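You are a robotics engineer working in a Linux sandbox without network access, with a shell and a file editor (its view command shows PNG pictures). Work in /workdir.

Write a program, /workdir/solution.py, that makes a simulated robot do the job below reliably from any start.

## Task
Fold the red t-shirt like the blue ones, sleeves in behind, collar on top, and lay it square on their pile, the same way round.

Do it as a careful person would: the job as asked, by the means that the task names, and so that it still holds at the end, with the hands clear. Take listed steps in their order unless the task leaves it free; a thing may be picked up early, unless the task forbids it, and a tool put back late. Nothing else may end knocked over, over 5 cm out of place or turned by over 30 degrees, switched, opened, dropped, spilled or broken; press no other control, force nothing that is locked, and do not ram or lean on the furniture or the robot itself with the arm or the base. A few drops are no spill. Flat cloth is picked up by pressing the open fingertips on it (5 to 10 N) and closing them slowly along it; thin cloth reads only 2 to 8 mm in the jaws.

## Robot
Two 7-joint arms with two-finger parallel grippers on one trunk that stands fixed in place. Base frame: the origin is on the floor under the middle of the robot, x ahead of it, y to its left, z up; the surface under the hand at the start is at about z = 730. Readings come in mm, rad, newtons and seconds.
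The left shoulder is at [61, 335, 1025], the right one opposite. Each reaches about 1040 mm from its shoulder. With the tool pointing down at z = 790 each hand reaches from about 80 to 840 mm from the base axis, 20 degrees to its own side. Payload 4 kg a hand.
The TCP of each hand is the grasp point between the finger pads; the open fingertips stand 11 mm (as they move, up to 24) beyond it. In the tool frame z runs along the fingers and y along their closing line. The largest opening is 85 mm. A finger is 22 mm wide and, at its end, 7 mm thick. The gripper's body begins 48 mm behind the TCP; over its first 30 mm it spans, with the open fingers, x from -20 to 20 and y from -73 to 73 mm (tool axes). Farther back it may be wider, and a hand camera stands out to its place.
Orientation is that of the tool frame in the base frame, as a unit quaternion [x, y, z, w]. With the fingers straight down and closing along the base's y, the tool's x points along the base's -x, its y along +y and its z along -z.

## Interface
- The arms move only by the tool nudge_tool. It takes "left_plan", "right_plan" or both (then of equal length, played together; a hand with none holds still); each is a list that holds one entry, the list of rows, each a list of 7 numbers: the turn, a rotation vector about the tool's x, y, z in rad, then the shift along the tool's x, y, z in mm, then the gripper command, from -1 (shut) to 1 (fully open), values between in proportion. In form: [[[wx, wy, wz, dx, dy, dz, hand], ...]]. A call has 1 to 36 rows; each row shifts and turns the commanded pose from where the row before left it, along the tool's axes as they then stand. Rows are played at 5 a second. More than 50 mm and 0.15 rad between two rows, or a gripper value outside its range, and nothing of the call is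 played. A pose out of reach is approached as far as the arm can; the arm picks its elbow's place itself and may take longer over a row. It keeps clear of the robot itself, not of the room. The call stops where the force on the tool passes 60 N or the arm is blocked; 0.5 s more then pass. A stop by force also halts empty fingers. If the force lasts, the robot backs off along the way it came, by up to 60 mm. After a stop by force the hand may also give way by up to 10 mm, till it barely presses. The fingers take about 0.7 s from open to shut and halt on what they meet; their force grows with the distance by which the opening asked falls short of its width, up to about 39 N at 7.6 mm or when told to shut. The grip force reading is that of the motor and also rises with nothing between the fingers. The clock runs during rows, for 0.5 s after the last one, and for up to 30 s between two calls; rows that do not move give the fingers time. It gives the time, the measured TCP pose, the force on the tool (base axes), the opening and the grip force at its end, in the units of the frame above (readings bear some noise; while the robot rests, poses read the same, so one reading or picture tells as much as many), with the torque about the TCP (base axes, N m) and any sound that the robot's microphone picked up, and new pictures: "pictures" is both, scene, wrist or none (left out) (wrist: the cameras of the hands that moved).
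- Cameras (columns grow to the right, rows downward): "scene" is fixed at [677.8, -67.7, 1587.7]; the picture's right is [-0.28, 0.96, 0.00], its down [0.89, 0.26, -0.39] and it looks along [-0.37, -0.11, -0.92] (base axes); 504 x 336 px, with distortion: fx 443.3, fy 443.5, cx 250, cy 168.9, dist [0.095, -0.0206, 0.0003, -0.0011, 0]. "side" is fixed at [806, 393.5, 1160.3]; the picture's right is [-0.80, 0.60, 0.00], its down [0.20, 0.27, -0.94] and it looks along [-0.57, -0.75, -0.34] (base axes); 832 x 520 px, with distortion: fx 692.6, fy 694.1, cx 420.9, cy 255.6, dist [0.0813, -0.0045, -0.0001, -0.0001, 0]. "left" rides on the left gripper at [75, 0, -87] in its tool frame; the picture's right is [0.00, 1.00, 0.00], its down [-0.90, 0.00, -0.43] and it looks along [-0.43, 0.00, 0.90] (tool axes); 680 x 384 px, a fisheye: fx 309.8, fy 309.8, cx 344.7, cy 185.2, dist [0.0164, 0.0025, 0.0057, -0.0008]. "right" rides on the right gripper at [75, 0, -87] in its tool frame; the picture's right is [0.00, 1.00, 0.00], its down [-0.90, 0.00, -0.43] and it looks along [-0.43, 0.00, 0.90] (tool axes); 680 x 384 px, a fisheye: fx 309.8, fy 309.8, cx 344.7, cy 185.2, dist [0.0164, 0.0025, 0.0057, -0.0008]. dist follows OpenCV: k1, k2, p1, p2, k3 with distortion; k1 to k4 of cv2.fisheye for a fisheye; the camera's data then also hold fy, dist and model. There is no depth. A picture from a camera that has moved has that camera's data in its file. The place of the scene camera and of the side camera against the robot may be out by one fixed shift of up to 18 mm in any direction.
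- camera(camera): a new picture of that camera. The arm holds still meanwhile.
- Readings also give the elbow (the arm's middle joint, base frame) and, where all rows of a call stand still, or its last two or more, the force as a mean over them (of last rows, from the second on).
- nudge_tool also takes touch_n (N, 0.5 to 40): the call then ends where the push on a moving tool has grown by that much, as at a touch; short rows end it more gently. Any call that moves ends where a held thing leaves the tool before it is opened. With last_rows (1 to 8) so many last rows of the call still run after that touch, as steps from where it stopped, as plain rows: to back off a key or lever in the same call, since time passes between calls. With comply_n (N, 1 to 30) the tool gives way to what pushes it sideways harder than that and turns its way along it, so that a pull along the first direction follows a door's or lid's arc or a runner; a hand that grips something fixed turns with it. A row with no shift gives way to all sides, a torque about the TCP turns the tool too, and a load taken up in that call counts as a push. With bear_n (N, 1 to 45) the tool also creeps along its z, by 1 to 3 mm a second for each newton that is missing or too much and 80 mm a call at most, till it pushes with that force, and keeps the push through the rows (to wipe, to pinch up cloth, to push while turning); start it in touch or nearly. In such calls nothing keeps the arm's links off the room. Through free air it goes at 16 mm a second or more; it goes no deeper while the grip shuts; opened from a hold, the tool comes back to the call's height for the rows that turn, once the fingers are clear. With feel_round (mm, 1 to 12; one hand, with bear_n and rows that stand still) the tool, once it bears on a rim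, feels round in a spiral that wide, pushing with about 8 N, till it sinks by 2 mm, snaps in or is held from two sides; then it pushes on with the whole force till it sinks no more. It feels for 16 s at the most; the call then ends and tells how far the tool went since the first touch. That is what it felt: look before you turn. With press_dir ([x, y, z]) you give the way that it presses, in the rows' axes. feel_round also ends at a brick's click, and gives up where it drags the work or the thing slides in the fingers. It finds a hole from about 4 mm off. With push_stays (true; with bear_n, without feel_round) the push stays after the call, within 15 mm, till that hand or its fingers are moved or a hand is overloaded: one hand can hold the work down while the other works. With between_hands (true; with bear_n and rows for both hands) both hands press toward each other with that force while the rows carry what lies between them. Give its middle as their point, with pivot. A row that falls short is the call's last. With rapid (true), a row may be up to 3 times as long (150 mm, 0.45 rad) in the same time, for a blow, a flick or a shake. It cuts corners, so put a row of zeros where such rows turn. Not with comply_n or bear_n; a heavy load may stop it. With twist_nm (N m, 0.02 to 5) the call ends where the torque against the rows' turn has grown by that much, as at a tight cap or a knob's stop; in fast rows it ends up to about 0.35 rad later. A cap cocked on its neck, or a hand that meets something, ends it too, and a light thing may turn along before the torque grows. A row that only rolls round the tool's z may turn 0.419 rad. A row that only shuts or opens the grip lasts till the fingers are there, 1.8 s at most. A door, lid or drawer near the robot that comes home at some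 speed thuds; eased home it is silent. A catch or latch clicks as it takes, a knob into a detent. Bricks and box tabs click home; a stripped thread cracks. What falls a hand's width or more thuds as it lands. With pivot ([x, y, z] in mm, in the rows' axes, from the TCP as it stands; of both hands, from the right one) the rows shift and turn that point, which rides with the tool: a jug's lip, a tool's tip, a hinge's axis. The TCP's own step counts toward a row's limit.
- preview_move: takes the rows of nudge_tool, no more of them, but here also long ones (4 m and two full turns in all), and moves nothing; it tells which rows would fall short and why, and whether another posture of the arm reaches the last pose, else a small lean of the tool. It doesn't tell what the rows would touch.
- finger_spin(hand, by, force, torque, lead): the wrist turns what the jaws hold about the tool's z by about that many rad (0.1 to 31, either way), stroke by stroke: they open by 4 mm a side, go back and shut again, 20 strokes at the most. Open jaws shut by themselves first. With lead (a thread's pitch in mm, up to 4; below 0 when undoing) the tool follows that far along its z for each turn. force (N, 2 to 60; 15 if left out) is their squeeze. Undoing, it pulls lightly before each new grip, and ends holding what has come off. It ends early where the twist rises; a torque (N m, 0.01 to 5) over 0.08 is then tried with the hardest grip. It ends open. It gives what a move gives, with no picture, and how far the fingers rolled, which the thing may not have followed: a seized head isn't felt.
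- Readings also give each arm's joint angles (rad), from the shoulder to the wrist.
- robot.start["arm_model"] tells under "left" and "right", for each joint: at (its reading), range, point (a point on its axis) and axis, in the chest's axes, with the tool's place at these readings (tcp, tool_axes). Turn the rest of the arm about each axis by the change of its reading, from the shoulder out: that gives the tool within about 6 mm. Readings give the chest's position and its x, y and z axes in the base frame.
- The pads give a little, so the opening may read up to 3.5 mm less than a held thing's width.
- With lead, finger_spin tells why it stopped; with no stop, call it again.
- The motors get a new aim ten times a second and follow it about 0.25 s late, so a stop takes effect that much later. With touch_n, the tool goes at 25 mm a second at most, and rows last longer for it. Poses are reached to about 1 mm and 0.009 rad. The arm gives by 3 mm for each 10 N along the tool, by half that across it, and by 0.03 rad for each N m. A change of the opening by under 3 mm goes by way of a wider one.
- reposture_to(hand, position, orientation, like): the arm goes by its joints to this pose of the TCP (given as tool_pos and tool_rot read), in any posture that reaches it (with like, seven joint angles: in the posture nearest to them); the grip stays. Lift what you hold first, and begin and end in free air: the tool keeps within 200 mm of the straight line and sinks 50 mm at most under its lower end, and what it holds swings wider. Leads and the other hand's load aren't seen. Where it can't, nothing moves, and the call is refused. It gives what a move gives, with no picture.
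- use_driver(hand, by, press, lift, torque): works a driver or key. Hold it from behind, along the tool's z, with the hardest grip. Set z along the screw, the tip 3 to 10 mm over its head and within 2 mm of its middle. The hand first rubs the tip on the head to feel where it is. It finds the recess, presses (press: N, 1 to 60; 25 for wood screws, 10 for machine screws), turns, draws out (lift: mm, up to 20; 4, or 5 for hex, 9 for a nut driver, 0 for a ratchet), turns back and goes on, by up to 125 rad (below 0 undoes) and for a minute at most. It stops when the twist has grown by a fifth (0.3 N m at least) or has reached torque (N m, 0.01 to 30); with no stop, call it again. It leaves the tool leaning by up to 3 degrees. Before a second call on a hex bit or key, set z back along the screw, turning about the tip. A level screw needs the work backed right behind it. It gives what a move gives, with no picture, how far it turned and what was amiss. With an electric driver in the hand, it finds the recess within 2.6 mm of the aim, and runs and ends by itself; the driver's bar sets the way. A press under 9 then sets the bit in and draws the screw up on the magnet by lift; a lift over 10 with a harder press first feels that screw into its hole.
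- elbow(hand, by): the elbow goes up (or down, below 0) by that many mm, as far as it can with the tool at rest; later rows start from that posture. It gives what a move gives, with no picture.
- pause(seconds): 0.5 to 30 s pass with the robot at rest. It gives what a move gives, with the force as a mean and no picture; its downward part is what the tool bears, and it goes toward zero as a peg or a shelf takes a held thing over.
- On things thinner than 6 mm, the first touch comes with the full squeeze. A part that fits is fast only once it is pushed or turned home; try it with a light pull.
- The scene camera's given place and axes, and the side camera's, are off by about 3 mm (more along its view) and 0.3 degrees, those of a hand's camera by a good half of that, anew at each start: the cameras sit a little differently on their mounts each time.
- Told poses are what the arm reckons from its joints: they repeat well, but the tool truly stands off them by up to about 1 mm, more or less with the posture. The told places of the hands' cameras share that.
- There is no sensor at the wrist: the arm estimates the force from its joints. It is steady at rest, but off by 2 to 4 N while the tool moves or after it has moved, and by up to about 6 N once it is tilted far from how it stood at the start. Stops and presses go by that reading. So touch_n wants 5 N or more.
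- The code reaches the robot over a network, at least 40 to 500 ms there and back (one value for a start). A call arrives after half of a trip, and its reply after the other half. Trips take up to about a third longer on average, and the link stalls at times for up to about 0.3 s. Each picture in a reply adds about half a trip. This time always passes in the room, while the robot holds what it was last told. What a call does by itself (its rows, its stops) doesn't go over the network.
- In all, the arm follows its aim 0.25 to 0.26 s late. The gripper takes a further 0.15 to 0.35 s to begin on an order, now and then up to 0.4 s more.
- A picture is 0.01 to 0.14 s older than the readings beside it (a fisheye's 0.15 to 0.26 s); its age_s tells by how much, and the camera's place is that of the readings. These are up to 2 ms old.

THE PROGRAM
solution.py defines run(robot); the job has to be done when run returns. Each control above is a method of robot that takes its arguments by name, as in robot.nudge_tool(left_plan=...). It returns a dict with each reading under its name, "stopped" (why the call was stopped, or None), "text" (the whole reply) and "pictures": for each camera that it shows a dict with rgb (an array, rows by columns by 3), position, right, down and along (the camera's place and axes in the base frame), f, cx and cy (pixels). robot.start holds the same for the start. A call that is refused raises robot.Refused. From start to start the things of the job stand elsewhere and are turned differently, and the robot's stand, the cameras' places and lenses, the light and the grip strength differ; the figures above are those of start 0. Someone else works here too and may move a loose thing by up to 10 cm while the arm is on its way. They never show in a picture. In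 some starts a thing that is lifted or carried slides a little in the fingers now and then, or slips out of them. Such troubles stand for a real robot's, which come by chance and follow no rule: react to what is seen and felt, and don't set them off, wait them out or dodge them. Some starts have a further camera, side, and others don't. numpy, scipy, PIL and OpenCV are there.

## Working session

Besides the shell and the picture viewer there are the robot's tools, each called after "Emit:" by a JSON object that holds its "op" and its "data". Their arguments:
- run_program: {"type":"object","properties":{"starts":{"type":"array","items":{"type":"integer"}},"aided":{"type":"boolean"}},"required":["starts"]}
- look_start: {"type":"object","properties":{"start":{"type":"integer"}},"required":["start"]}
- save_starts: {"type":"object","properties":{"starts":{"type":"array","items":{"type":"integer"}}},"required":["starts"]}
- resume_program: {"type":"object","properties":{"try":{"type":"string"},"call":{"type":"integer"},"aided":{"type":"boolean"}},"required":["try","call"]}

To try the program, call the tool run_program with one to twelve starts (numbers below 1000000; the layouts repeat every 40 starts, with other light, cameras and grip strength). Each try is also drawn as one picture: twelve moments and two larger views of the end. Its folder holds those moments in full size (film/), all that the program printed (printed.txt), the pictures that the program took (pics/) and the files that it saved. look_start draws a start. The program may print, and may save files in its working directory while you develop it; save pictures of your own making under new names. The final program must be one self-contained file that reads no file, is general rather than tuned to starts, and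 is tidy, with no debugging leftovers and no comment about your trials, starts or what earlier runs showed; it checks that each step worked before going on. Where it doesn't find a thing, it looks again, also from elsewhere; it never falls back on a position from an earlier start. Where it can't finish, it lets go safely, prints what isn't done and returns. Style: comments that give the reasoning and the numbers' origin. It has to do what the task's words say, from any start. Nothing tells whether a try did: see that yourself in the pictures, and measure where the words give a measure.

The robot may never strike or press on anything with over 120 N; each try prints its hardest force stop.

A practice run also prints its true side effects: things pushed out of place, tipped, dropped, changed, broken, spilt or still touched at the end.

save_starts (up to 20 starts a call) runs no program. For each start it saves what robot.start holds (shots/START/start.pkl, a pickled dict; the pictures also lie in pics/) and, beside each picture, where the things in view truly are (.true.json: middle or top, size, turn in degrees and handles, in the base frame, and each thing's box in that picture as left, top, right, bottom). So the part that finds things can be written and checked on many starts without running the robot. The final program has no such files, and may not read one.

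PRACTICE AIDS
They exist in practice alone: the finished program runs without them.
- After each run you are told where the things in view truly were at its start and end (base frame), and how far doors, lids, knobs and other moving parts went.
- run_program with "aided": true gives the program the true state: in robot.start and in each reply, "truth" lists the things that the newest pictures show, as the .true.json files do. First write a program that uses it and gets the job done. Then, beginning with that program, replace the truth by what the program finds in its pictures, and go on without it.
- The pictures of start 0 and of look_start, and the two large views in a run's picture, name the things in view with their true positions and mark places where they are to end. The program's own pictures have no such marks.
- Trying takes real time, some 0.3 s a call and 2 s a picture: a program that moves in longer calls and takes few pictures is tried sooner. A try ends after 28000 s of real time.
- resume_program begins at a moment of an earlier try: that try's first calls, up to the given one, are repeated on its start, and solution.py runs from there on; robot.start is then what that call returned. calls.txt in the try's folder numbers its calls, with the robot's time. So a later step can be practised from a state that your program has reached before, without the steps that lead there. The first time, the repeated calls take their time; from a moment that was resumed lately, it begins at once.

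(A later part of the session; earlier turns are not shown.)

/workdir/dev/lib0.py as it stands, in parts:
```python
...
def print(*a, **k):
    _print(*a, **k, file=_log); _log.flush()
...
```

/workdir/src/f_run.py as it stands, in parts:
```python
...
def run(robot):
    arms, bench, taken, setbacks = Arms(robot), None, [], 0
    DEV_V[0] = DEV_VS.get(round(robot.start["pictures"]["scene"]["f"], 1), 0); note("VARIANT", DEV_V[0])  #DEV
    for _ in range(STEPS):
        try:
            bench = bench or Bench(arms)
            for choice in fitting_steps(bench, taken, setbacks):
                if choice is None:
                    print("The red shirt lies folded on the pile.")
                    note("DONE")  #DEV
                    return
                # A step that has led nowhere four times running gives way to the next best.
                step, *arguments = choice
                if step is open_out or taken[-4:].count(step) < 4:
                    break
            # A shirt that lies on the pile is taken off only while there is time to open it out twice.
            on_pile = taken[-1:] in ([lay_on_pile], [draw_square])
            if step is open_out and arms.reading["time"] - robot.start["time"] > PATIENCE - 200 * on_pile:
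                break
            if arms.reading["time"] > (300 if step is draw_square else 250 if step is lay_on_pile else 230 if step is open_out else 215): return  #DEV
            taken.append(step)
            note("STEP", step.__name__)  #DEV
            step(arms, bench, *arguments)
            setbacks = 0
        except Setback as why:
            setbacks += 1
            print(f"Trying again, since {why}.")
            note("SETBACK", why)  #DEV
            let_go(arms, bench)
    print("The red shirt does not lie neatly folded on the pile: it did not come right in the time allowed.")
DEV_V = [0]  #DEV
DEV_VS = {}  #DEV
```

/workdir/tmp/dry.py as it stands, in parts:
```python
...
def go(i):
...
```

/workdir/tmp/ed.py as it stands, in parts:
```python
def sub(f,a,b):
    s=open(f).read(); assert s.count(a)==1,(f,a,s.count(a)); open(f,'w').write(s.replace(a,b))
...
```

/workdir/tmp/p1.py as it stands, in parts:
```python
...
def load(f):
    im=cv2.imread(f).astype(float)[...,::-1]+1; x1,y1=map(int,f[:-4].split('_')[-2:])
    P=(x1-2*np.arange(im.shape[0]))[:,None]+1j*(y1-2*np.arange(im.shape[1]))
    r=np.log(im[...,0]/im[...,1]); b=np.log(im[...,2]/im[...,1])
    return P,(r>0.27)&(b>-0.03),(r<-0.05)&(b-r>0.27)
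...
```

```bash
cd /workdir && cat src/e_steps.py
```

```text
# ---------------------------------------------------------------------------------------------
# The steps
# ---------------------------------------------------------------------------------------------
# Cloth that hangs from the hands is laid flat by lowering them along a 45 degree line: it then
# neither slides nor buckles, and the face that looks the way they go comes to lie downward.
LAYING = 30.0       # mm a row while laying
CARRY = 162.0       # the folded shirt is carried so far behind its collar: the hem end lies beneath from 140 mm on


def spot(hand, at, bench, camera=None):
    """A pinch at a point, with the camera standing out about that way if the hand can stand upright there.

    Else it leans outward about its closing line, so that both fingertips press. By the back wall
    it must: a lean of 28 degrees draws the camera back over the fingertips.
    """
    out = outward(hand, at)
    lean = max(lean_needed(hand, at, bench.surface(at)), 28 if at.real > bench.back - 150 else 0)
    if lean > 50:
        raise Setback(f"the {hand} hand cannot get down to the cloth")
    # The camera stands out 110 mm at most: by the side wall and by the robot's shoulder it is not turned.
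    free = lean == 0 and at.imag > bench.right + 190 and abs(at - SHOULDER[hand]) > 230
    turn = angle(camera / out) if camera and free else 0
    return pose(at, bench.surface(at), angle(out) + np.clip(turn, -ROLL_RANGE, ROLL_RANGE), lean * out)


def ridge(hand, at, bench, way, lean=0):
    """A pinch that raises a ridge along `way`, the camera standing out that way too.

    The hand leans along the ridge by as near to `lean` as reach allows. A lean across it
    lifts one fingertip off the cloth, so that counts five times as much, and stays small.
    """
    along, across = np.meshgrid(np.arange(-24, 43, 3), np.arange(-14, 15))
    leans = (along + 1j * across) * way
    cost = np.where(in_reach(hand, at, bench.surface(at), leans), np.abs(along - lean) + 5 * np.abs(across), np.inf)
    if np.isinf(cost.min()):
        raise Setback(f"the {hand} hand cannot get down to the cloth")
    return pose(at, bench.surface(at), nearest_turn(angle(way), angle(outward(hand, at))), leans.flat[np.argmin(cost)])


def on_one_level(bench, choices, way):
    """The first of these places for a ridge along `way` where the pile's edge doesn't lift one fingertip."""
    levels = bench.pile.outside(choices[:, None] + 25j * way * np.array([1, -1]))
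    return choices[np.argmax(np.minimum(np.maximum(levels.min(axis=1), -levels.max(axis=1)), 22))]


def shortfall(hand, at, height, way, most_lean=125, spare=25):
    """By how far a place must be shifted along `way` for the hand to get there with room to `spare`."""
    return next((shift for shift in range(0, 600, 5)
                 if lean_needed(hand, at + shift * way + spare * outward(hand, at), height) <= most_lean), 600)


def leaning(hand, p, lean):
    """A pose with as much of this lean as the arm can manage: near its shoulder the wrist cannot draw back far."""
    leans = lean * np.linspace(1, 0, 9)
    return pose(p[AT], p[HEIGHT], p[ROLL], leans[np.argmax(in_reach(hand, p[AT], p[HEIGHT].real, leans))])


def tucked(hand, at, height):
    """A plain pose with a lean that draws the camera back over the fingertips, away from a wall."""
    return plain(hand, at, height) + pose(0, 0, 0, 28 * outward(hand, at))


def abreast(x, y, span, height):
    """Poses of both hands side by side, the left one at (x, y)."""
    return {"left": plain("left", complex(x, y), height), "right": plain("right", complex(x, y - span), height)}


def span_of(arms):
    left, right = (arms.pose(h) for h in HANDS)
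    return np.hypot(*np.abs(left - right)[[AT, HEIGHT]])


def farthest_tip(arms, bench, view, way):
    """The cloth's farthest point along `way`; it is looked at again if the picture may cut it off."""
    for _ in range(3):
        if not view.red.any():
            break
        cloth = view.places[view.red]
        tip = cloth[np.argmax((cloth / way).real)]
        if view.seen[np.abs(view.places - tip) < 25].all():
            view.keep("tail", [tip])  #DEV
            return Tip.of(view, tip)
        view = bench.view(arms.look({"left": eye("left", tip, 470)}))
    raise Setback("the shirt's end was not seen")


def open_out(arms, bench, corner):
    """Take a crumpled shirt by a corner, and work along to a hold on one side's shoulder and hem."""
    # Hung from a hem corner the shirt is 790 mm long, and its lowest point is the opposite sleeve.
    # Drawn over the bench, that point trails last, where the other hand can pinch it.
    hang = complex(bench.near + 320, bench.left - 150)
    hang -= 1j * shortfall("right", hang, 825, -1j)
    aside = complex(hang.real - 60, max(hang.imag, corner[AT].imag) + 340)
    arms.pinch({"right": corner}, others={"left": plain("left", aside, 370, OPEN)})
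    arms.move({"right": arms.pose("right", up=150)}, {"right": plain("right", hang, 815)}, settle=3)
    pictures = arms.look({"right": plain("right", hang - 600j, 340), "left": eye("left", hang - 130j, 470)})
    arms.check_hold("right")
    tail = farthest_tip(arms, bench, bench.view(pictures[1:]), 1j)
    arms.pinch({"left": spot("left", tail.within(22), bench)})

    # Held by the two, the shirt hangs doubled, and its deeper half (up to 540 mm with the sag) ends in the
    # other sleeve. That may lie in the sag as in a hammock, so the line is drawn taut to tip it out.
    span = span_of(arms)
    x, y = max(bench.near + 50, 330), bench.left - 70
    arms.move({"left": arms.pose("left", up=120)}, abreast(x, y, span, 610), settle=3)
    span = arms.tighten(20, most=820 - span, anchor="left") - 15
    end = complex(x + 480, y - 60)
    arms.move(abreast(x + 20, y, span, 540), abreast(x + 410, y, span, 170), {"left": tucked("left", end, 25)}, step=LAYING)
    arms.check_hold(*HANDS)
    arms.release("left")
    held = arms.pose("right")[AT]
    # From a hem corner to the opposite sleeve it is 790 mm; a much shorter line means other holds.
    note("diagonal span", span)  #DEV
    hold = find_shoulder(arms, bench, complex(x, y - 350), held) if span > 550 else None
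    if hold:
        at, side_length = hold
        arms.pinch({"left": spot("left", at, bench)})
        lay_side(arms, bench, side_length - 32)
    else:
        arms.move({"right": tucked("right", held + 110, 35)}, step=LAYING)
        arms.release("right")
        pass_on(arms, bench, end)


def find_shoulder(arms, bench, start, held):
    """Look over the shirt laid out from `start`: the shoulder above the `held` hem corner and its distance, or None."""
    view = bench.view([arms.look({"left": eye("left", start + ahead, 520)})[0] for ahead in (280, 50)])
    match = Rim(view).match(toward(130))
    side = min((1, -1), key=lambda side: abs(match.at(HEM_CORNER, side) - held))
    shoulder = match.shoulder_hold(side)
    note("diagonal: score", match.score, "way", angle(match.way), "side", side, "corner off", abs(match.at(HEM_CORNER, side) - held), "shoulder", shoulder)  #DEV
    view.keep("diag", [match.at(shoulder, side)] if shoulder else [], match.at(POINTS)[match.gaps < 14])  #DEV
    # If the right hand has a hem corner, the body runs 40 degrees off the fold, and that side's sleeve lies flat.
    as_meant = abs(angle(match.way) - 130) < 22 and abs(match.at(HEM_CORNER, side) - held) < 210 and match.score > 60
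    return (match.at(shoulder, side), abs(shoulder - HEM_CORNER)) if as_meant and shoulder else None


def handover_place(bench):
    return complex(max(bench.near + 70, 330), bench.left - 280)


def pass_on(arms, bench, released):
    """Draw the tip that the left hand has `released` out toward the right one, which begins anew with it.

    Having hung lowest, it is a hem corner, or else a sleeve: then a hem corner hangs lowest next time.
    """
    note("pass_on")  #DEV
    place = handover_place(bench)
    arms.move({"right": plain("right", complex(400, min(place.imag - 380, -335)), 350, OPEN)})
    view = bench.view(arms.look({"left": eye("left", released - 60, 470)}))
    tip = farthest_tip(arms, bench, view, toward(55)).within(22)
    arms.pinch({"left": spot("left", tip, bench)})
    arms.move({"left": arms.pose("left", up=200)}, {"left": plain("left", place + 150 * unit(tip - place), 170)},
              {"left": plain("left", place, 15), "step": LAYING})
    arms.check_hold("left")
    arms.release("left")


def lay_side(arms, bench, span):
    """Lay the shirt, held by one side's shoulder and hem, from the back toward the robot: its other side comes out flat."""
    # The collar hangs 95 mm beyond the left hand. It may pass the things on the left behind, where they stand farther off.
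    y = bench.left - 65
    x = bench.back - 100
    x -= shortfall("left", complex(x, y), 650, -1)
    arms.move({h: arms.pose(h, up=130) for h in HANDS}, abreast(x, y, span - 10, 650), settle=3)
    span = arms.tighten()
    # The sleeve hangs 560 mm deep. Only the far half must be flat: over the last stretch the
    # left hand draws away from those things, and the rest sinks in folds.
    arms.move(abreast(x - 15, y, span, 565), abreast(x - 350, y, span, 240),
              abreast(x - 480, y - 90, span - 90, 30), step=LAYING)
    arms.check_hold(*HANDS)
    arms.release(*HANDS)


class Line:
    """A line of cloth held between the hands, which turn with it so as not to twist the cloth.

    Its `way` points from the right hand to the left one.
    """

    def __init__(self, arms, stretch=0):
        self.arms = arms
        left, right = self.start = np.array([arms.pose(h) for h in HANDS])
        self.middle, self.way = (left[AT] + right[AT]) / 2, unit(left[AT] - right[AT])
        self.span = abs(left[AT] - right[AT]) + stretch

    def at(self, middle, height, way=None, lean=0j):
        way = way or self.way
        return {hand: pose(middle + end * self.span * way, height, p[ROLL] + angle(way / self.way), lean)
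                for hand, end, p in zip(HANDS, (0.5, -0.5), self.start)}

    def carry(self, clear, middle, height, way, lean=0j):
        """Lift it straight to `clear`, and take it to hang still at a place, turning in small steps."""
        parts = np.linspace(0, 1, 5)[1:]
        self.arms.move(self.at(self.middle, clear),
                       *(self.at(self.middle + (middle - self.middle) * part, clear + (height - clear) * part,
                                 self.way * toward(angle(way / self.way) * part), lean * part) for part in parts), settle=3)


def place_for_strip(bench, side, width):
    """The middle and direction with which the strip best fits the free room, aslant.

    Aslant, the hands can take it side by side afterward. Each cost is a trespass in mm, weighted.
    """
    way, x, y = np.meshgrid(toward(np.arange(30, 61, 5)), np.arange(200, 460, 10), np.arange(150, 550, 10))
    way, middle = way.ravel(), (bench.near + x + 1j * (bench.left - y)).ravel()
    outline = (np.linspace(-345, 345, 15)[:, None] + np.array([-0.5j, 0.5j]) * (width + 20)).ravel()
    cloth = middle[:, None] + way[:, None] * outline
    # The holds farthest from their shoulders: the left hand's now, and the right hand's in the cross fold.
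    left_far = np.abs(middle + way * (295 + 0.5j * side * width) - SHOULDER["left"])
    right_far = np.abs(middle - way * (25 + 0.4j * width) - SHOULDER["right"])

    def over(excess):
        return np.maximum(excess, 0).reshape(len(middle), -1).max(axis=1)
    cost = (over(bench.near - 30 - cloth.real) + 3 * over(cloth.real - bench.back + 40)
            + 3 * over(cloth.imag - bench.left - 45) + 0.5 * np.maximum(10 - bench.pile.outside(cloth), 0).sum(axis=1)
            + 0.2 * over(left_far - 800) + 2 * over(left_far - 930) + 1.5 * over(right_far - 725) + 0.2 * angle(way))
    if bench.things.size:
        cost += 2 * over(50 - cKDTree(xy(bench.things)).query(xy(cloth))[0])
    best = np.argmin(cost)
    note("strip at", middle[best] - complex(bench.near, bench.left), angle(way[best]), "cost", cost[best])  #DEV
    return middle[best], way[best]


def strip_width(bench):
    """Round folds and the later steps make the folded shirt some 25 mm wider than the strip is laid."""
    return bench.pile.width - 17


def fold_lengthwise(arms, bench, match, side, upper, lower):
    """Fold both sides, with their sleeves, in behind, in one move.

    Pinched up along one fold line, that side drops behind the front. The far side hangs lowest:
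    it is laid down going backward, and the front is then laid forward over it.
    """
    width = strip_width(bench)
    up = unit(upper - lower)
    upper -= 22 * up
    lower = on_one_level(bench, lower + up * np.r_[30:90:5, 25, 20], up)
    # The cameras stand out toward the collar, where they end on top as the hands lean; unless the wrist can't roll so far.
    camera = up * (1 if abs(angle(up / outward("left", upper))) < ROLL_RANGE else -1)
    note("J pinch", upper, lower, "u", ((lower - match.origin) / match.way).real, "off pile", bench.pile.outside(lower))  #DEV
    arms.pinch({"left": ridge("left", upper, bench, camera), "right": ridge("right", lower, bench, up)}, width=PINCH + 9)
    line = Line(arms, stretch=20)
    middle, way = place_for_strip(bench, side, width)
    forward = 1j * side * way
    end = middle + forward * width / 2 + way * (LENGTH / 2 + ((line.middle - match.origin) / match.way).real)
    # The sleeve's tip hangs 363 mm and half the width below the hands. They turn back where the
    # far fold line has reached the bench: 25 mm beyond it and 15 mm higher, as the cloth bends in a curve.
    turning = end - forward * (width + 25)
    line.carry(250, turning + forward * 235, width + 250, way)
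    line.span = arms.tighten()
    arms.move(line.at(turning, width + 15, way), line.at(end - forward * 25, 25, way),
              {**line.at(end, 8, way), "step": 14}, step=28)
    arms.check_hold(*HANDS)
    arms.release(*HANDS)


def edges_at(view, box, behind):
    """The points of a folded shirt's left and right edges so far behind its collar."""
    own, along = box.local(view.places[view.red]), box.length / 2 - behind
    across = own.imag[np.abs(own.real - along) < 15]
    return box.at(along + 1j * np.array([across.max(), across.min()]))


def pinch_both_edges(arms, bench, edges, inside, way, lean=0, tilt=0, slide=0):
    """Pinch a folded shirt so far `inside` both its edges, raising ridges along `way`; tilts and slides go inward."""
    inward = dict(zip(HANDS, unit(edges.mean() - edges)))
    arms.pinch({hand: ridge(hand, edge + inside * inward[hand], bench, way, lean) + pose(0, 0, 0, tilt * inward[hand])
                for hand, edge in zip(HANDS, edges)},
               width=DEEP_PINCH, slides={hand: slide * inward[hand] for hand in HANDS} if slide else None)
    return Line(arms)


def fold_across(arms, bench, view, strip):
    """Pinch the strip up where its cross fold belongs, draw the hem end in, and roll it under."""
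    # A strip is seldom quite straight. The fold is made square to the line between the middles of
    # the two parts that it brings together: where the shirt will be carried, and the hem end.
    strip = strip._replace(way=unit(edges_at(view, strip, CARRY).mean() - edges_at(view, strip, LENGTH - 60).mean()))
    note("cross way", angle(strip.way))  #DEV
    # The round fold and the laying on the pile take up about 16 mm of the length.
    line = pinch_both_edges(arms, bench, edges_at(view, strip, bench.pile.length + 16), 46, -1j * strip.way)
    # At this height 130 mm of the collar end still lie on the bench, which keeps the side folds shut.
    path = [(10, 40), (215, 250), (230, 250), (-40, 230), (-220, 35), (-235, 15)]
    arms.move(*(line.at(line.middle + strip.way * along, height) for along, height in path), step=LAYING)
    arms.check_hold(*HANDS)
    arms.release(*HANDS)


def lay_on_pile(arms, bench, view, packet):
    """Carry the folded shirt by both its edges, with all their layers, and lay it on the pile, fold first."""
    pile, top = bench.pile, bench.pile_top
    # The hem end may lie 25 mm within the upper layers' edges, so the outer fingers slide in along the bench to it.
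    # Fingers that pinch tilted inward and carry upright arch the cloth between them, and the arch holds the collar up.
    line = pinch_both_edges(arms, bench, edges_at(view, packet, CARRY), 21, packet.way, lean=-10, tilt=13, slide=16)
    way, own = pile.way * line.way / packet.way, packet.local(line.middle)
    rear = packet.length / 2 + own.real
    # The collar end droops all the same, and would land in pleats. So it is let down beyond the pile, to be
    # drawn back over its edge in the next step. Where the left hand cannot reach, all is laid to the left
    # and less far beyond: with less than half of its width on the pile, the shirt would shove that along.
    for along in np.linspace(pile.length / 2 - 25, rear - pile.length / 2, 8):
        end = pile.at(complex(along, own.imag))
        short = 1j * pile.way * shortfall("left", end + way * line.span / 2, top + 25, 1j * pile.way, most_lean=70, spare=2)
        if DEV_V[0] == 1 or DEV_V[0] == 3 and along < 95: break  #DEV
        if DEV_V[0] in (2, 3) and abs(short) > 0: continue  #DEV
        if abs(short) < 135:
            break
    note("landing", along, abs(short))  #DEV
    line.carry(top + rear + 35, end + short - pile.way * (rear - 10), top + rear + 35, way)
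    snap(arms, "hang")  #DEV
    # The hands lean ahead to keep the collar from being swept under; the right one a little
    # to the right, since its elbow would else swing toward the wall.
    ahead = {"left": pile.way, "right": toward(max(angle(outward("right", end - way * line.span / 2)) - 6, -20))}
    legs = [{h: leaning(h, p, lean * ahead[h]) for h, p in line.at(end + short - pile.way * back, top + height, way).items()}
            for back, height, lean in ((rear - 10, rear - 10, 0), (30, 65, 22), (0, 25, 22))]
    arms.move(*legs[:-1], {**legs[-1], "step": 15}, step=LAYING)
    arms.check_hold(*HANDS)
    if short:
        snap(arms, "short")  #DEV
        arms.release("left")
        arms.move({"right": arms.pose("right") - pose(short, 0, 0)}, step=15)
        arms.check_hold("right")
    arms.release(*(h for h in HANDS if arms.holds(h)))
    snap(arms, "laid")  #DEV


def draw_square(arms, bench, view, end, errors):
    """Draw the folded shirt to its place on the pile by its collar end (1) or its fold (-1), whose corners have these errors.

    Drawn by the fold, all its loose ends trail, and are combed flat.
    """
    pile, top, way = bench.pile, bench.pile_top, end * bench.pile.way
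    aside = errors.imag.mean()
    # The holds are 100 mm from the middle line, beside the collar. The fold springs back by some 4 mm when it is let go.
    holds, goals = {}, {}
    for side, ahead in ((100, errors[0].real), (0, errors.real.mean()), (-100, errors[1].real)):
        holds[side] = view.rim_along(pile.at(1j * (aside + side) + 40 * (end < 0)), way) - (23 if end > 0 else 20) * way
        goals[side] = holds[side] - pile.way * complex(ahead + 4 * (end < 0), aside)
    note("MEND", end, np.array([pile.local(v) for v in holds.values()]), np.array([pile.local(v) for v in goals.values()]))  #DEV

    def draw(**sides):
        arms.pinch({h: ridge(h, holds[side], bench, pile.way) if lean_needed(h, holds[side], top) < 5 else spot(h, holds[side], bench)
                    for h, side in sides.items()}, width=PINCH + 5)
        held = {h: arms.pose(h, up=22) for h in sides}
        drawn = {h: held[h] + pose(goals[side] - holds[side], 0, 0) for h, side in sides.items()}
        snap(arms, "pinched")  #DEV
        arms.move(held, drawn, {h: p - pose(0, 18, 0) for h, p in drawn.items()}, step=15)
        arms.check_hold(*sides)
        arms.release(*sides)
    if max(lean_needed("left", at, top) for at in (holds[100], goals[100])) <= 50:
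        draw(left=100, right=-100)
    elif end < 0 and abs(goals[0] - holds[0]) > 40:
        draw(right=0)       # so long a draw by one corner would skew the folds
    else:
        # The right hand takes both corners in turn: first the one that pulls the cloth, rather than pushes it.
        for side in (100, -100)[::1 if aside < 0 else -1]:
            draw(right=side)
    snap(arms, "drawn")  #DEV


def let_go(arms, bench):
    """After a setback: put down what the hands still hold, over the free room, and get clear."""
    holding = [h for h in HANDS if arms.holds(h)]
    empty = [h for h in HANDS if h not in holding]
    try:
        # An arm may have been stopped by its elbow meeting the wall, so that goes up first.
        for hand in HANDS:
            if arms.swing(hand) > 45:
                arms.call("elbow", hand=hand, by=200)
        if empty:
            arms.move({h: arms.pose(h, up=max(0, 200 - arms.pose(h)[HEIGHT].real), gap=OPEN) for h in empty})
        # Cloth that is hardly lifted is left where it lies, which keeps the folds made so far.
        if any(arms.pose(h)[HEIGHT].real > bench.pile_top + 70 for h in holding):
            # Two hands draw a fifth nearer each other, in case the cloth between them is overstretched.
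            now = np.array([arms.pose(h) for h in holding])
            places = complex(bench.near + 330, bench.left - 340) + 0.8 * (now[:, AT] - now[:, AT].mean())
            aside = {h: plain(h, complex(380, SHOULDER[h].imag + (150 if h == "left" else -50)), 400, OPEN) for h in empty}
            arms.move({**aside, **{h: plain(h, at, max(now[:, HEIGHT].real.mean(), 150)) for h, at in zip(holding, places)}},
                      {h: plain(h, at, 90) for h, at in zip(holding, places)})
    except Setback as why:
        print(f"While putting the shirt down, {why}.")
        note("let_go:", why)  #DEV
    try:
        if holding:
            arms.release(*holding)
    except Setback as why:
        print(f"While letting go, {why}.")
        note("let_go2:", why)  #DEV
def snap(arms, tag, c="side"):  #DEV
    if not DEV_SNAP: return  #DEV
    try: r = arms.robot.camera(camera=c)  #DEV
    except arms.robot.Refused: r = arms.robot.camera(camera="scene")  #DEV
    snap.n = getattr(snap, "n", 0) + 1; arms.n += 1  #DEV
    cv2.imwrite(f"snap_{snap.n:02d}_{tag}.png", list(r["pictures"].values())[0]["rgb"][..., ::-1])  #DEV
    for t in r.get("truth") or []:  #DEV
        if "red t" in t["name"]: note("   snap", tag, np.array(t["own_corners"] + [t["neck"]], int).tolist(), t["top_z"])  #DEV
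DEV_SNAP = True  #DEV
```

```bash
cd /workdir && cat tmp/dry.py; cat tmp/ed.py; cat build.sh; ls shots | tr '\n' ' '
```

```text
import os,sys,pickle,numpy as np,cv2
os.chdir('/workdir/tmp')
exec(open('/workdir/dev/known.py').read())
exec(open('/workdir/solution.py').read())
note=lambda *a:0
Arms.info=lambda s,t:0
View.keep=lambda *a,**k:0
DEV_SNAP=False
def seg(a,b,n=7): return a+(b-a)*np.linspace(0,1,n)[:,None]
class Mock:
    class Refused(Exception): pass
    def __init__(s,i,B):
        s.start=pickle.load(open(f'/workdir/shots/{i}/start.pkl','rb')); s.r=dict(s.start); s.B=B; s.reset()
    def reset(s): s.m=dict(arm=999,wall=999,key=999,table=999,far=0,near=999,t=0,roll=0,lean=0,front=999)
    def body(s,h,p,R):
        tip=p+22*R[:,2]; sh=np.append(xy(SHOULDER[h]),1025)
        lean=np.degrees(np.arccos(np.clip(-R[2,2],-1,1)))*unit(complex(*R[:2,2]))
        e,w,f=arm_shape(h,complex(*tip[:2]),tip[2]-730,np.asarray(lean))
        s.m['far']=max(s.m['far'],np.linalg.norm(w)); s.m['front']=min(s.m['front'],(complex(*w[:2])/outward(h,complex(*tip[:2]))).real); s.m['lean']=max(s.m['lean'],abs(lean))
        pts=np.vstack([seg(sh,sh+e),seg(sh+e,sh+w),seg(sh+w,p-100*R[:,2]),[p+R@[75,0,-87],p+R@[0,55,-65],p+R@[0,-55,-65],tip]])
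        rad=np.r_[[60]*7,[50]*7,[45]*7,25,20,20,5]
        return pts,rad,sh+e
    def check(s,P):
        b={h:s.body(h,*P[h]) for h in HANDS}
        d=np.linalg.norm(b['left'][0][:,None]-b['right'][0],axis=-1)-b['left'][1][:,None]-b['right'][1]
        s.m['arm']=min(s.m['arm'],d.min())
        for pts,rad,_ in b.values():
            s.m['wall']=min(s.m['wall'],(pts[:,1]-rad-s.B.right).min(),(s.B.back-pts[:,0]-rad).min())
            s.m['table']=min(s.m['table'],(pts[:-1,2]-rad[:-1]-730-s.B.surface(pts[:-1,0]+1j*pts[:-1,1])).min())
            k=np.array([s.B.near+135,s.B.left+8,790]); s.m['key']=min(s.m['key'],(np.linalg.norm(pts-k,axis=1)-rad-30).min())
        return b
    def reposture_to(s,hand,position,orientation,like):
        s.r=dict(s.r); s.r[hand+'_tool_pos']=position; s.r[hand+'_tool_rot']=orientation; return s.r
    def elbow(s,**k): return s.r
    def nudge_tool(s,**k):
        r=dict(s.r); P={h:(np.array(r[h+'_tool_pos']),Rotation.from_quat(r[h+'_tool_rot']).as_matrix()) for h in HANDS}
        hs=[h for h in HANDS if h+'_plan' in k]; n=len(k[hs[0]+'_plan'][0]); assert 1<=n<=36
        for i in range(n):
            for h in hs:
                w=k[h+'_plan'][0][i]; p,R=P[h]
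                assert np.linalg.norm(w[:3])<=.15 and np.linalg.norm(w[3:6])<=50 and abs(w[6])<=1,w
                if np.linalg.norm(w[:3])>0.1489: s.m['roll']+=1
                P[h]=(p+R@w[3:6],R@Rotation.from_rotvec(w[:3]).as_matrix()); r[h+'_opening']=max(4,(w[6]+1)*42.5)
            b=s.check(P)
        for h in HANDS:
            r[h+'_tool_pos']=(P[h][0]-[0,0,12*('bear_n' in k and h in hs)]).tolist(); r[h+'_tool_rot']=Rotation.from_matrix(P[h][1]).as_quat().tolist(); r[h+'_elbow']=b[h][2].tolist()
        if n==4: r['right_ft_force']=[r['right_ft_force'][0]+1.5,r['right_ft_force'][1]+2,0]
        s.m['t']+=n*.2+.6+2*('bear_n' in k); r['pictures']={h:None for h in HANDS}; s.r=r; return r
def fake(B,poly):
    v=View.__new__(View); lo,hi=complex(B.near-60,B.right),complex(B.back,B.left+160)
    v.places=np.arange(hi.real,lo.real,-CELL)[:,None]+1j*np.arange(hi.imag,lo.imag,-CELL)
    m=np.zeros(v.places.shape,'u1'); cv2.fillPoly(m,[np.int32([[(hi.imag-z.imag)/2,(hi.real-z.real)/2] for z in poly])],1); v.red=m>0; v.seen=np.ones_like(v.red); v.print_on=lambda *a,**k:(0j,0)
    return v
SH=np.array([p for _,p in OUTLINE]); SH=np.r_[SH,SH.conj()[::-1]]
def layout(i):
    K=KNOWN[i]; B=Bench.__new__(Bench); B.near=K[1][0]-135.; B.back=B.near+700; B.left=K[1][1]-8.; B.right=K[1][1]-1005.
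    B.pile=Box(complex(*K[2][:2]),toward(K[2][2]),360.,277.); B.pile_top=31.
    k=complex(*K[1]); B.things=np.array([k-8j,k-65+35j,k+150+35j,k+200+50j,k+350+70j,k+450+70j])
    B.follow_pile=lambda *a:0; B.pile_view=lambda *a:0; B.find_things=lambda *a:0
    return B
def mend(A,B,v,end):
    o=B.pile._replace(length=372.,width=289.); draw_square(A,B,v,end,Folded(v,o.way).corner_errors(o)[end])
def go(i):
    B=layout(i); R=Mock(i,B); A=Arms(R); B.arms=A; A.cleared=B.cleared; out=[]
    for h in HANDS: A.stand_upright(h,eye(h,740+1j*SHOULDER[h].imag,590))
    def stage(name,f):
        R.reset()
        try: f(); e=''
        except Setback as w:
            e=str(w); let_go(A,B)
        m=R.m; bad=e or m['arm']<25 or m['wall']<0 or m['key']<40 or m['table']<15 or m['far']>722 or m['front']<40 or m['roll']
        out.append(m['t'])
        if bad or '-v' in sys.argv: print(i,KNOWN[i][1],name,e,{k:round(float(v)) for k,v in m.items() if k!='near'})
    def survey():
        B.look_over()
    stage('survey',survey)
    views=[]
    def view(p):
        r=A.pose('right')[AT]
        if not views: v=fake(B,[r+500j,r+300j+80,r,r+300j-80])
        else:
            way=toward(90+50-90-0)*1j; way=toward(140); o=r+100-way*(HEM_CORNER); v=fake(B,o+way*SH)
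        views.append(v); return v
    B.view=view
    stage('open',lambda:open_out(A,B,spot('right',complex(*KNOWN[i][0])-40-120j,B,toward(i*37))))
    stage('survey',survey)
    M=Match(complex(B.near+272,B.left-65+95),1j,np.zeros(len(POINTS)))
    views.clear(); at=M.at(HEM_CORNER+50-30j,-1)
    if lean_needed('right',at,0)>=45: print(i,'far corner out of reach')
    stage('again',lambda:open_out(A,B,spot('right',at,B,toward(135))))
    stage('survey',survey)
    stage('pass',lambda:pass_on(A,B,complex(max(B.near+50,330)+480,B.left-130)))
    stage('survey',survey)
    stage('J',lambda:fold_lengthwise(A,B,M,-1,M.at(-26+143j,-1),M.at(-625+150j,-1)))
    stage('survey',survey)
    mid,way=place_for_strip(B,-1,260); S=Box(mid,way,675.,280.)
    if '-s' in sys.argv: print(i,KNOWN[i][1],np.round(mid-complex(B.near,B.left)),round(angle(way)))
    stage('cross',lambda:fold_across(A,B,fake(B,S.corners()[[0,1,3,2]]),S))
    stage('survey',survey)
    P=Box(S.at(S.length/2-388-235+188),way,376.,290.)
    stage('lay',lambda:lay_on_pile(A,B,fake(B,P.corners()[[0,1,3,2]]),P))
    for end,Q in ((-1,Box(B.pile.at(85+10j),B.pile.way,300.,300.)),(1,Box(B.pile.at(-8+8j),B.pile.way,352.,300.))):
        stage('survey',survey)
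        stage('mend%d'%end,lambda:mend(A,B,fake(B,Q.corners()[[0,1,3,2]]),end))
    stage('survey',survey)
    return out
if __name__=='__main__':
    ids=[int(a) for a in sys.argv[1:] if a[0]!='-'] or range(40)
    for i in ids: t=go(i)
    print(np.round(t))
def sub(f,a,b):
    s=open(f).read(); assert s.count(a)==1,(f,a,s.count(a)); open(f,'w').write(s.replace(a,b))
def between(f,a,b,new):
    s=open(f).read(); i=s.index(a); j=s.index(b,i); open(f,'w').write(s[:i]+new+s[j:])
A,B,C,D,E,F=['/workdir/src/'+n+'.py' for n in ('a_head','b_arms','c_see','d_shirt','e_steps','f_run')]
#!/bin/bash
cd /workdir; cat src/a_head.py src/b_arms.py src/c_see.py src/d_shirt.py src/e_steps.py src/f_run.py "$@" > solution.py; python3 -m py_compile solution.py && wc -l solution.py
0 1 10 11 12 13 14 15 16 17 18 19 2 20 21 22 23 24 242 246 25 253 254 258 259 26 27 28 286 29 294 299 3 30 31 32 326 33 334 339 34 35 36 37 38 39 4 5 6 7 8 9 
```

```bash
cd /workdir && cat src/a_head.py src/b_arms.py
```

```text
"""Fold the red t-shirt like the blue ones and lay it on their pile.

Cloth never quite does as told, so the program is a loop: look at the bench, see how far the
shirt has come, and take the one step that fits.

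    one side flat, print up  -> fold it lengthwise, sleeves behind
    a neat strip             -> fold it across, hem behind
    a neat packet            -> lay it on the pile
    on the pile              -> draw the end that is most off to its place, or finish
    anything else            -> open it out: hang it by its corners till one side lies flat

Places and directions on the bench are complex numbers, x + iy of the base frame. Heights count
from the bench top. Lengths are in mm and angles in degrees.
"""
from collections import namedtuple

import cv2
import numpy as np
from scipy.optimize import minimize
from scipy.spatial import cKDTree
from scipy.spatial.transform import Rotation
import time  #DEV
_log = open("log.txt", "w"); _t0 = time.time()  #DEV
def note(*a): print(*[np.round(v, 1) if isinstance(v, (float, complex, np.ndarray, np.floating)) else v for v in a], file=_log, flush=True)  #DEV


class Setback(Exception):
    """A step did not work. The hands let go, and the loop looks again."""


def toward(degrees):
    return np.exp(1j * np.radians(degrees))


def angle(z):
    return np.degrees(np.angle(z))


def unit(z):
    return z / (np.abs(z) + 1e-9)


def xy(z):
    return np.stack([np.real(z), np.imag(z)], -1)


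def nearest_turn(degrees, to):
    return to + (degrees - to + 180) % 360 - 180


# ---------------------------------------------------------------------------------------------
# The arms
# ---------------------------------------------------------------------------------------------
HANDS = ("left", "right")
BENCH_Z = 730.0
SHOULDER = {"left": 61 + 335j, "right": 61 - 335j}
SHOULDER_HEIGHT = 1025 - BENCH_Z
UPPER_ARM, FOREARM, WRIST_TO_TIP = 421.0, 314.0, 332.0      # from the robot's arm model
TIP = 22.0                                                  # nearly shut fingertips beyond the TCP
CAMERA = np.array([75.0, 0.0, -87.0 - TIP])                 # from the fingertips, in tool axes
ROLL_RANGE = 145.0                                          # either way from a plain pose, well short of the wrist's stop
OPEN = 85.0
PINCH, DEEP_PINCH = 35.0, 54.0      # openings that raise a ridge of the shirt's two plies, or of a folded one's eight

# A pose is an array of five: the fingertips' place and height, the way the camera stands out
# from the hand (the fingers close across that), the way and angle by which the fingers lean out
# of the vertical, and the opening.
AT, HEIGHT, ROLL, LEAN, GAP = range(5)


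def pose(at, height, roll, lean=0j, gap=0.0):
    return np.array([at, height, roll, lean, gap], complex)


def outward(hand, at):
    return unit(at - SHOULDER[hand])


def plain(hand, at, height, gap=0.0):
    """The arm's easiest pose at a place: the camera on the side away from the shoulder."""
    return pose(at, height, angle(outward(hand, at)), gap=gap)


def tool_frame(p):
    """The TCP's position and the tool's axes at a pose."""
    tilt = Rotation.from_rotvec([p[LEAN].imag, -p[LEAN].real, 0], degrees=True)
    axes = (tilt * Rotation.from_euler("z", p[ROLL].real, degrees=True)).as_matrix() @ np.diag([1.0, -1, -1])
    return np.array([p[AT].real, p[AT].imag, BENCH_Z + p[HEIGHT].real]) - TIP * axes[:, 2], axes


def arm_shape(hand, at, height, lean):
    """Elbow and wrist (from the shoulder) and the fingers' direction, with the elbow straight up."""
    tilt = np.radians(np.abs(lean))
    fingers = np.concatenate([xy(np.sin(tilt) * unit(lean)), -np.cos(tilt)[..., None]], -1)
    wrist = np.append(xy(at - SHOULDER[hand]), height - SHOULDER_HEIGHT) - WRIST_TO_TIP * fingers
    far = np.linalg.norm(wrist, axis=-1, keepdims=True)
    along = wrist / far
    up = [0, 0, 1] - along * along[..., 2:]
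    part = (far ** 2 + UPPER_ARM ** 2 - FOREARM ** 2) / (2 * far)
    rise = np.sqrt(np.maximum(UPPER_ARM ** 2 - part ** 2, 0))
    return part * along + rise * up / np.linalg.norm(up, axis=-1, keepdims=True), wrist, fingers


def in_reach(hand, at, height, lean):
    """Keeps 20 mm short of the stretched arm, and some degrees short of the elbow's and wrist's stops."""
    elbow, wrist, fingers = arm_shape(hand, at, height, np.asarray(lean))
    far = np.linalg.norm(wrist, axis=-1)
    bend = np.sum((wrist - elbow) * fingers, axis=-1) / FOREARM
    return (far > 270) & (far < UPPER_ARM + FOREARM - 20) & (bend > np.cos(np.radians(105)))


def lean_needed(hand, at, height, sideways=0.0):
    """The least outward lean with which the hand gets to a place; infinite if none will do."""
    leans = np.arange(-30.0, 125.0, 2.0)
    fine = in_reach(hand, at, height, (leans + 1j * sideways) * outward(hand, at))
    return leans[fine][0] if fine.any() else np.inf


def eye(hand, at, distance):
    """A pose whose camera looks at a place from as steeply above as the arm can manage."""
    out = outward(hand, at)
    for lean in range(19, 86, 3):
        # The camera looks 25 degrees back. The place is put 6 above the picture's middle: the fingers hide its foot.
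        sight = tool_frame(pose(0, 0, 0, (lean - 19) * out))[1][:, 2]
        tips = -distance * sight - tool_frame(pose(0, 0, angle(out), lean * out))[1] @ CAMERA
        p = pose(at + complex(*tips[:2]), tips[2], angle(out), lean * out, OPEN)
        if in_reach(hand, p[AT], tips[2], p[LEAN]):
            break
    return p


class Arms:
    """Moves the hands through poses, and raises Setback if they don't get there."""

    def __init__(self, robot):
        self.robot, self.reading = robot, robot.start
        self.gap = {h: OPEN if self.opening(h) > 20 else 0.0 for h in HANDS}
        self.pinched = dict.fromkeys(HANDS, PINCH)
        self.cleared = lambda p: p      # the nearest pose that is clear of the room, once that is known

    def opening(self, hand):
        return self.reading[hand + "_opening"]

    def holds(self, hand):
        """Cloth reads 2 to 8 mm in the jaws, and empty jaws read 0."""
        return self.gap[hand] == 0 and self.opening(hand) > 0.8

    def frame(self, hand):
        return (np.array(self.reading[hand + "_tool_pos"], float),
                Rotation.from_quat(self.reading[hand + "_tool_rot"]).as_matrix())

    def pose(self, hand, up=0.0, gap=None):
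        """The hand's present pose, or that pose raised or with another opening."""
        tcp, axes = self.frame(hand)
        tips = tcp + TIP * axes[:, 2]
        at = complex(*tips[:2])
        lean = np.degrees(np.arccos(np.clip(-axes[2, 2], -1, 1))) * unit(complex(*axes[:2, 2]))
        side = tool_frame(pose(0, 0, 0, lean))[1].T @ axes[:, 0]
        roll = nearest_turn(-angle(complex(*side[:2])), angle(outward(hand, at)))
        return pose(at, tips[2] - BENCH_Z + up, roll, lean, self.gap[hand] if gap is None else gap)

    def call(self, control, **arguments):
        try:
            self.reading = getattr(self.robot, control)(**arguments)
        except self.robot.Refused as why:
            raise Setback(f"{control} was refused: {why}")
        self.info(control)  #DEV
        if self.reading["stopped"]:
            raise Setback(f"a move was stopped: {self.reading['stopped']}")
    def info(self, tag):  #DEV
        r = self.reading; self.n = getattr(self, "n", 0) + 1  #DEV
        note(f"  #{self.n} {tag[:5]} t={r['time']} real={time.time()-_t0:.0f}", *[f"{h[0].upper()}({p[AT].real:.0f},{p[AT].imag:.0f},{p[HEIGHT].real:.0f}) r{p[ROLL].real:.0f} l{abs(p[LEAN]):.0f} o{r[h+'_opening']} F{np.linalg.norm(r[h+'_ft_force']):.0f} sw{self.swing(h):.0f}" for h in HANDS for p in [self.pose(h)]], f"ey{r['right_elbow'][1]:.0f}")  #DEV
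        for l in r["text"].split("\n"):  #DEV
            if not l.split(":")[0].strip().endswith(("time", "_pos", "_rot", "_force", "_torque", "_opening", " angles", "_elbow", "tool's z of", "chest position", "mean force", "chest axes", "taken")): note("     >", l[:240])  #DEV
        for t in r.get("truth") or []:  #DEV
            if "red t" in t["name"] and r.get("pictures"): note("     truth", np.array(t["own_corners"] + [t["neck"]], int).tolist(), t["lies_open"], t["top_z"])  #DEV

    def move(self, *legs, step=45.0, settle=0, **options):
        """Go through legs, each a pose by hand, in rows of `step` mm, then stand for `settle` rows."""
        hands = [h for h in HANDS if any(h in leg for leg in legs)]
        path = [np.array([self.pose(h) for h in hands])]
        for leg in legs:
            goal = np.array([leg.get(h, p) for h, p in zip(hands, path[-1])])
            change = np.abs(goal - path[-1])
            rows = max(1, np.hypot(change[:, AT], change[:, HEIGHT]).max() / leg.get("step", step),
                       change[:, ROLL].max() / 7)
            path += list(np.linspace(path[-1], goal, int(np.ceil(rows)) + 1)[1:])
        path = np.array(path)
        for i, hand in enumerate(hands):
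            self.lean_to_reach(hand, path[:, i])
            path[1:, i] = [self.cleared(p) for p in path[1:, i]]
        # A row may shift 50 mm and turn 8.6 degrees; longer ones are split.
        fine = []
        for a, b in zip(path, path[1:]):
            change = np.abs(b - a)
            rows = max(1, np.hypot(change[:, AT], change[:, HEIGHT]).max() / 46,
                       np.hypot(change[:, ROLL] + change[:, LEAN] * np.abs(a[:, LEAN]) / 200, change[:, LEAN]).max() / 8.2)
            fine += list(np.linspace(a, b, int(np.ceil(rows)) + 1)[1:])
        self.play(hands, fine + fine[-1:] * settle, **options)

    @staticmethod
    def lean_to_reach(hand, track):
        """Lean a track's poses outward where the arm needs it, beginning early: 4 degrees a row."""
        out = outward(hand, track[:, AT])
        lean = track[:, LEAN] / out
        need = np.array([lean_needed(hand, p[AT], p[HEIGHT].real, own.imag) for p, own in zip(track, lean)])
        need[0] = min(need[0], lean[0].real)
        if np.isinf(need).any():
            raise Setback(f"the {hand} hand cannot reach that far")
        row = np.arange(len(need))
        need = np.max(need - 4 * np.abs(row[:, None] - row), axis=1)
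        track[1:, LEAN] += (np.maximum(need - lean.real, 0) * out)[1:]

    def play(self, hands, path, pictures=None, **options):
        """Play one pose by hand and row, 36 rows a call."""
        for first in range(0, len(path), 36):
            part, plans = np.array(path[first:first + 36]), {}
            for i, hand in enumerate(hands):
                (tcp, axes), rows = self.frame(hand), []
                for p in part[:, i]:
                    to, to_axes = tool_frame(p)
                    turn = Rotation.from_matrix(axes.T @ to_axes).as_rotvec()
                    turn *= min(1, 0.149 / (np.linalg.norm(turn) + 1e-9))
                    grip = np.clip(2 * p[GAP].real / OPEN - 1, -1, 1)
                    rows.append([float(v) for v in (*turn, *axes.T @ (to - tcp), grip)])
                    tcp, axes = to, axes @ Rotation.from_rotvec(turn).as_matrix()
                plans[hand + "_plan"] = [rows]
                self.gap[hand] = part[-1, i, GAP].real
            if pictures and first + 36 >= len(path):
                plans["pictures"] = pictures
            self.call("nudge_tool", **plans, **options)
            # A row that falls short ends the call without a stop, so compare the poses.
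            for hand, p in zip(hands, part[-1]):
                if "bear_n" not in options and np.linalg.norm(self.frame(hand)[0] - tool_frame(p)[0]) > 25:
                    raise Setback(f"the {hand} hand did not get to its place")

    def swing(self, hand):
        """By how many mm the elbow stands off its place straight up."""
        p = self.pose(hand)
        upright = arm_shape(hand, p[AT], p[HEIGHT].real, np.asarray(p[LEAN]))[0]
        shoulder = np.append(xy(SHOULDER[hand]), BENCH_Z + SHOULDER_HEIGHT)
        return np.linalg.norm(self.reading[hand + "_elbow"] - shoulder - upright)

    def stand_upright(self, hand, p):
        """Go to a pose by the joints, elbow straight up: so it is clear of the wall and the other arm."""
        elbow, wrist, fingers = arm_shape(hand, p[AT], p[HEIGHT].real, np.asarray(p[LEAN]))
        upper, fore = elbow / UPPER_ARM, (wrist - elbow) / FOREARM
        base = np.arctan2(wrist[1], wrist[0]) * (-1 if hand == "left" else 1)
        bends = np.arccos(np.clip([upper[2], upper @ fore, fore @ fingers], -1, 1))
        tcp, axes = tool_frame(p)
        self.call("reposture_to", hand=hand, position=tcp.tolist(),
                  orientation=Rotation.from_matrix(axes).as_quat().tolist(),
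                  like=[float(v) for v in (base, bends[0], 0, bends[1], 0, bends[2], 0)])

    def look(self, poses):
        """Pictures from the hands' cameras at these poses, taken at rest."""
        self.move(poses, settle=2, pictures="wrist")
        return [self.reading["pictures"][h] for h in poses]

    def pinch(self, spots, others=None, width=PINCH, slides=None):
        """Pinch up the cloth at a pose by hand: press the open fingertips on it and shut them slowly.

        With `slides`, a shift by hand, the fingertips first slide that far along what they press on.
        """
        hands = [h for h in HANDS if h in spots]
        self.pinched.update(dict.fromkeys(hands, width))

        def over(height):
            return {h: p + pose(0, height, 0, gap=width) for h, p in spots.items()}
        self.move({**(others or {}), **over(150)}, over(15), settle=1)
        if min(self.opening(h) for h in hands) < width / 2:
            raise Setback("the fingers did not open")
        # Under bear_n the hands sink by themselves, 3 mm a row or more, till they press.
        sinking = round(max((self.pose(h) - spots[h])[HEIGHT].real for h in hands) / 3)
        start = np.array([self.pose(h) for h in hands])
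        path = [start] * sinking
        if slides:
            path += list(np.linspace(start, start + [pose(slides[h], 0, 0) for h in hands], 6)[1:])
        start = path[-1]
        for row, gap in enumerate([*np.linspace(width, 0, round(width / 6) + 1)[1:], 0, 0]):
            # Rows that only shut the grip would hurry it; a wiggle of under a millimetre keeps them slow.
            path.append([p + pose(0.7 * (-1) ** row * toward(p[ROLL].real), 0, 0, gap=gap - width) for p in start])
        self.play(hands, path, bear_n=8)
        self.check_hold(*hands)

    def tighten(self, step=8, most=100, anchor=None):
        """Draw the hands apart, step by step, till the cloth between them pulls; give their distance then."""
        poses = [self.pose(h) for h in HANDS]
        line, pulls = poses[0][AT] - poses[1][AT], []
        shares = (0, -1) if anchor == "left" else (0.5, -0.5)
        for spread in np.arange(0, max(most - step, 1), step) + step:
            self.move({h: p + pose(end * spread * unit(line), 0, 0) for h, p, end in zip(HANDS, poses, shares)}, settle=3)
            self.check_hold(*HANDS)
            force = np.subtract(self.reading["right_ft_force"], self.reading["left_ft_force"])
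            pulls.append((complex(*force[:2]) / unit(line)).real / 2)
            note("   TIGHT", abs(line) + spread, round(pulls[-1], 2) * 10)  #DEV
            # The readings are offset by some newtons, but alike in all steps; they scatter by about one.
            if pulls[-1] - min(pulls) > 2.8:
                break
        return abs(line) + spread

    def check_hold(self, *hands):
        for hand in hands:
            if not self.holds(hand):
                raise Setback(f"the {hand} hand holds no cloth")

    def release(self, *hands):
        """Open no wider than the pinch, lest the fingers push the cloth, and rise clear of it."""
        self.move(*({h: self.pose(h, up, self.pinched[h] - 3) for h in hands} for up in (0, 130)))
```

```bash
cd /workdir && python3 - <<'E'
exec(open('tmp/ed.py').read())
import pickle
vs={}
for v,ss in ((1,(246,254,259)),(2,(286,294,299)),(3,(326,334,339)),(9,(242,253,258))):
    for s in ss:
        k=round(pickle.load(open(f'shots/{s}/start.pkl','rb'))["pictures"]["scene"]["f"],1)
        assert k not in vs,(k,s)
        vs[float(k)]=v
print(vs)
sub(F,'DEV_VS = {}  #DEV',f'DEV_VS = {vs}  #DEV')
E
for sp in 6 10 15; do sed -i -E "s/most_lean=70, spare=[0-9]+/most_lean=70, spare=$sp/" src/e_steps.py; ./build.sh; echo spare $sp; python3 tmp/dry.py 6 14 19 | grep -v pass; done
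```

```text
1307 solution.py
spare 6
6 [331, 70] cross  {'arm': 5, 'wall': 121, 'key': 218, 'table': 51, 'far': 715, 't': 18, 'roll': 0, 'lean': 25, 'front': 381}
6 [331, 70] survey  {'arm': 24, 'wall': 193, 'key': 334, 'table': 181, 'far': 698, 't': 6, 'roll': 0, 'lean': 28, 'front': 309}
19 [381, 20] cross  {'arm': 23, 'wall': 136, 'key': 214, 'table': 66, 'far': 715, 't': 18, 'roll': 0, 'lean': 31, 'front': 449}
19 [381, 20] lay the left hand cannot reach that far {'arm': 53, 'wall': 150, 'key': 168, 'table': 66, 'far': 715, 't': 21, 'roll': 0, 'lean': 46, 'front': 459}
[ 7. 75.  5. 78.  5. 18.  5. 28.  7. 18.  6. 21.  5. 13.  5. 23.  5.]
1307 solution.py
spare 10
6 [331, 70] cross  {'arm': 5, 'wall': 121, 'key': 218, 'table': 51, 'far': 715, 't': 18, 'roll': 0, 'lean': 25, 'front': 381}
6 [331, 70] survey  {'arm': 24, 'wall': 193, 'key': 334, 'table': 181, 'far': 698, 't': 6, 'roll': 0, 'lean': 28, 'front': 309}
19 [381, 20] cross  {'arm': 23, 'wall': 136, 'key': 214, 'table': 66, 'far': 715, 't': 18, 'roll': 0, 'lean': 31, 'front': 449}
[ 7. 75.  5. 78.  5. 18.  5. 28.  7. 18.  6. 25.  8. 13.  5. 23.  5.]
1307 solution.py
spare 15
6 [331, 70] cross  {'arm': 5, 'wall': 121, 'key': 218, 'table': 51, 'far': 715, 't': 18, 'roll': 0, 'lean': 25, 'front': 381}
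6 [331, 70] survey  {'arm': 24, 'wall': 193, 'key': 334, 'table': 181, 'far': 698, 't': 6, 'roll': 0, 'lean': 28, 'front': 309}
19 [381, 20] cross  {'arm': 23, 'wall': 136, 'key': 214, 'table': 66, 'far': 715, 't': 18, 'roll': 0, 'lean': 31, 'front': 449}
[ 7. 75.  5. 78.  5. 18.  5. 28.  7. 18.  6. 25.  8. 13.  5. 23.  5.]Traceback (most recent call last):
  File "<stdin>", line 7, in <module>
AssertionError: (443.3, 254)
```

```bash
cd /workdir && python3 - <<'E'
exec(open('tmp/ed.py').read())
import pickle,numpy as np
vs={}
for v,ss in ((1,(246,254,259)),(2,(286,294,299)),(3,(326,334,339)),(9,(242,253,258))):
    for s in ss:
        p=pickle.load(open(f'shots/{s}/start.pkl','rb'))["pictures"]["scene"]
        k=int(round(10*float(np.dot(p["position"],[1,7,13]))))
        print(s,p['f'],p['position'],k)
        assert k not in vs,(k,s)
        vs[k]=v
print(vs)
sub(F,'DEV_VS = {}  #DEV',f'DEV_VS = {vs}  #DEV')
sub(F,'DEV_VS.get(round(robot.start["pictures"]["scene"]["f"], 1), 0)','DEV_VS.get(int(round(10*float(np.dot(robot.start["pictures"]["scene"]["position"],[1,7,13])))), 0)')
E
sed -i -E "s/most_lean=70, spare=[0-9]+/most_lean=70, spare=12/" src/e_steps.py; ./build.sh
cat > tmp/dryv.py <<'E'
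import sys
src=open('/workdir/tmp/dry.py').read().split("if __name__")[0]
exec(src)
def note(*a):
    if a[0]=='landing': print('   ',*a)
for v in (0,1,2,3):
    DEV_V[0]=v; print('variant',v)
    for i in (6,14,19): go(i)
E
python3 tmp/dryv.py | grep -vE "cross|survey"
```

```text
246 443.3 [ 180.5 -303.1 1645. ] 194438
254 443.3 [ 273.7 -159.9 1634.6] 204042
259 443.3 [ 254.5 -234.9 1703.1] 207505
286 443.3 [ 645.3 -362.9 1642. ] 194510
294 443.3 [ 698.9 -443.  1578.3] 181158
299 443.3 [ 697.4 -347.8 1612.2] 192214
326 443.3 [ 406.2 -227.9 1642. ] 201569
334 443.3 [ 574.1 -173.8 1631.7] 205696
339 443.3 [ 631.4 -375.3 1641.9] 193490
242 443.3 [ 697.7    8.8 1598.4] 215385
253 443.3 [ 169.3  -64.3 1627. ] 208702
258 443.3 [ 132.1   32.9 1605.8] 212378
{194438: 1, 204042: 1, 207505: 1, 194510: 2, 181158: 2, 192214: 2, 201569: 3, 205696: 3, 193490: 3, 215385: 9, 208702: 9, 212378: 9}
1307 solution.py
variant 0
    landing 137.81428571428572 125.00000000000001
14 [431, 70] pass  {'arm': 192, 'wall': 220, 'key': 26, 'table': 82, 'far': 692, 't': 18, 'roll': 0, 'lean': 34, 'front': 429}
    landing 34.69999999999999 124.99999999999999
    landing 34.69999999999999 124.99999999999999
variant 1
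    landing 155.0 145.0
14 [431, 70] pass  {'arm': 192, 'wall': 220, 'key': 26, 'table': 82, 'far': 692, 't': 18, 'roll': 0, 'lean': 34, 'front': 429}
    landing 155.0 270.0
    landing 155.0 210.0
variant 2
    landing 34.69999999999996 45.00000000000001
14 [431, 70] pass  {'arm': 192, 'wall': 220, 'key': 26, 'table': 82, 'far': 692, 't': 18, 'roll': 0, 'lean': 34, 'front': 429}
    landing 34.69999999999999 124.99999999999999
    landing 34.69999999999999 124.99999999999999
variant 3
    landing 86.25714285714284 85.0
14 [431, 70] pass  {'arm': 192, 'wall': 220, 'key': 26, 'table': 82, 'far': 692, 't': 18, 'roll': 0, 'lean': 34, 'front': 429}
    landing 86.25714285714285 180.0
    landing 86.25714285714285 160.0
```

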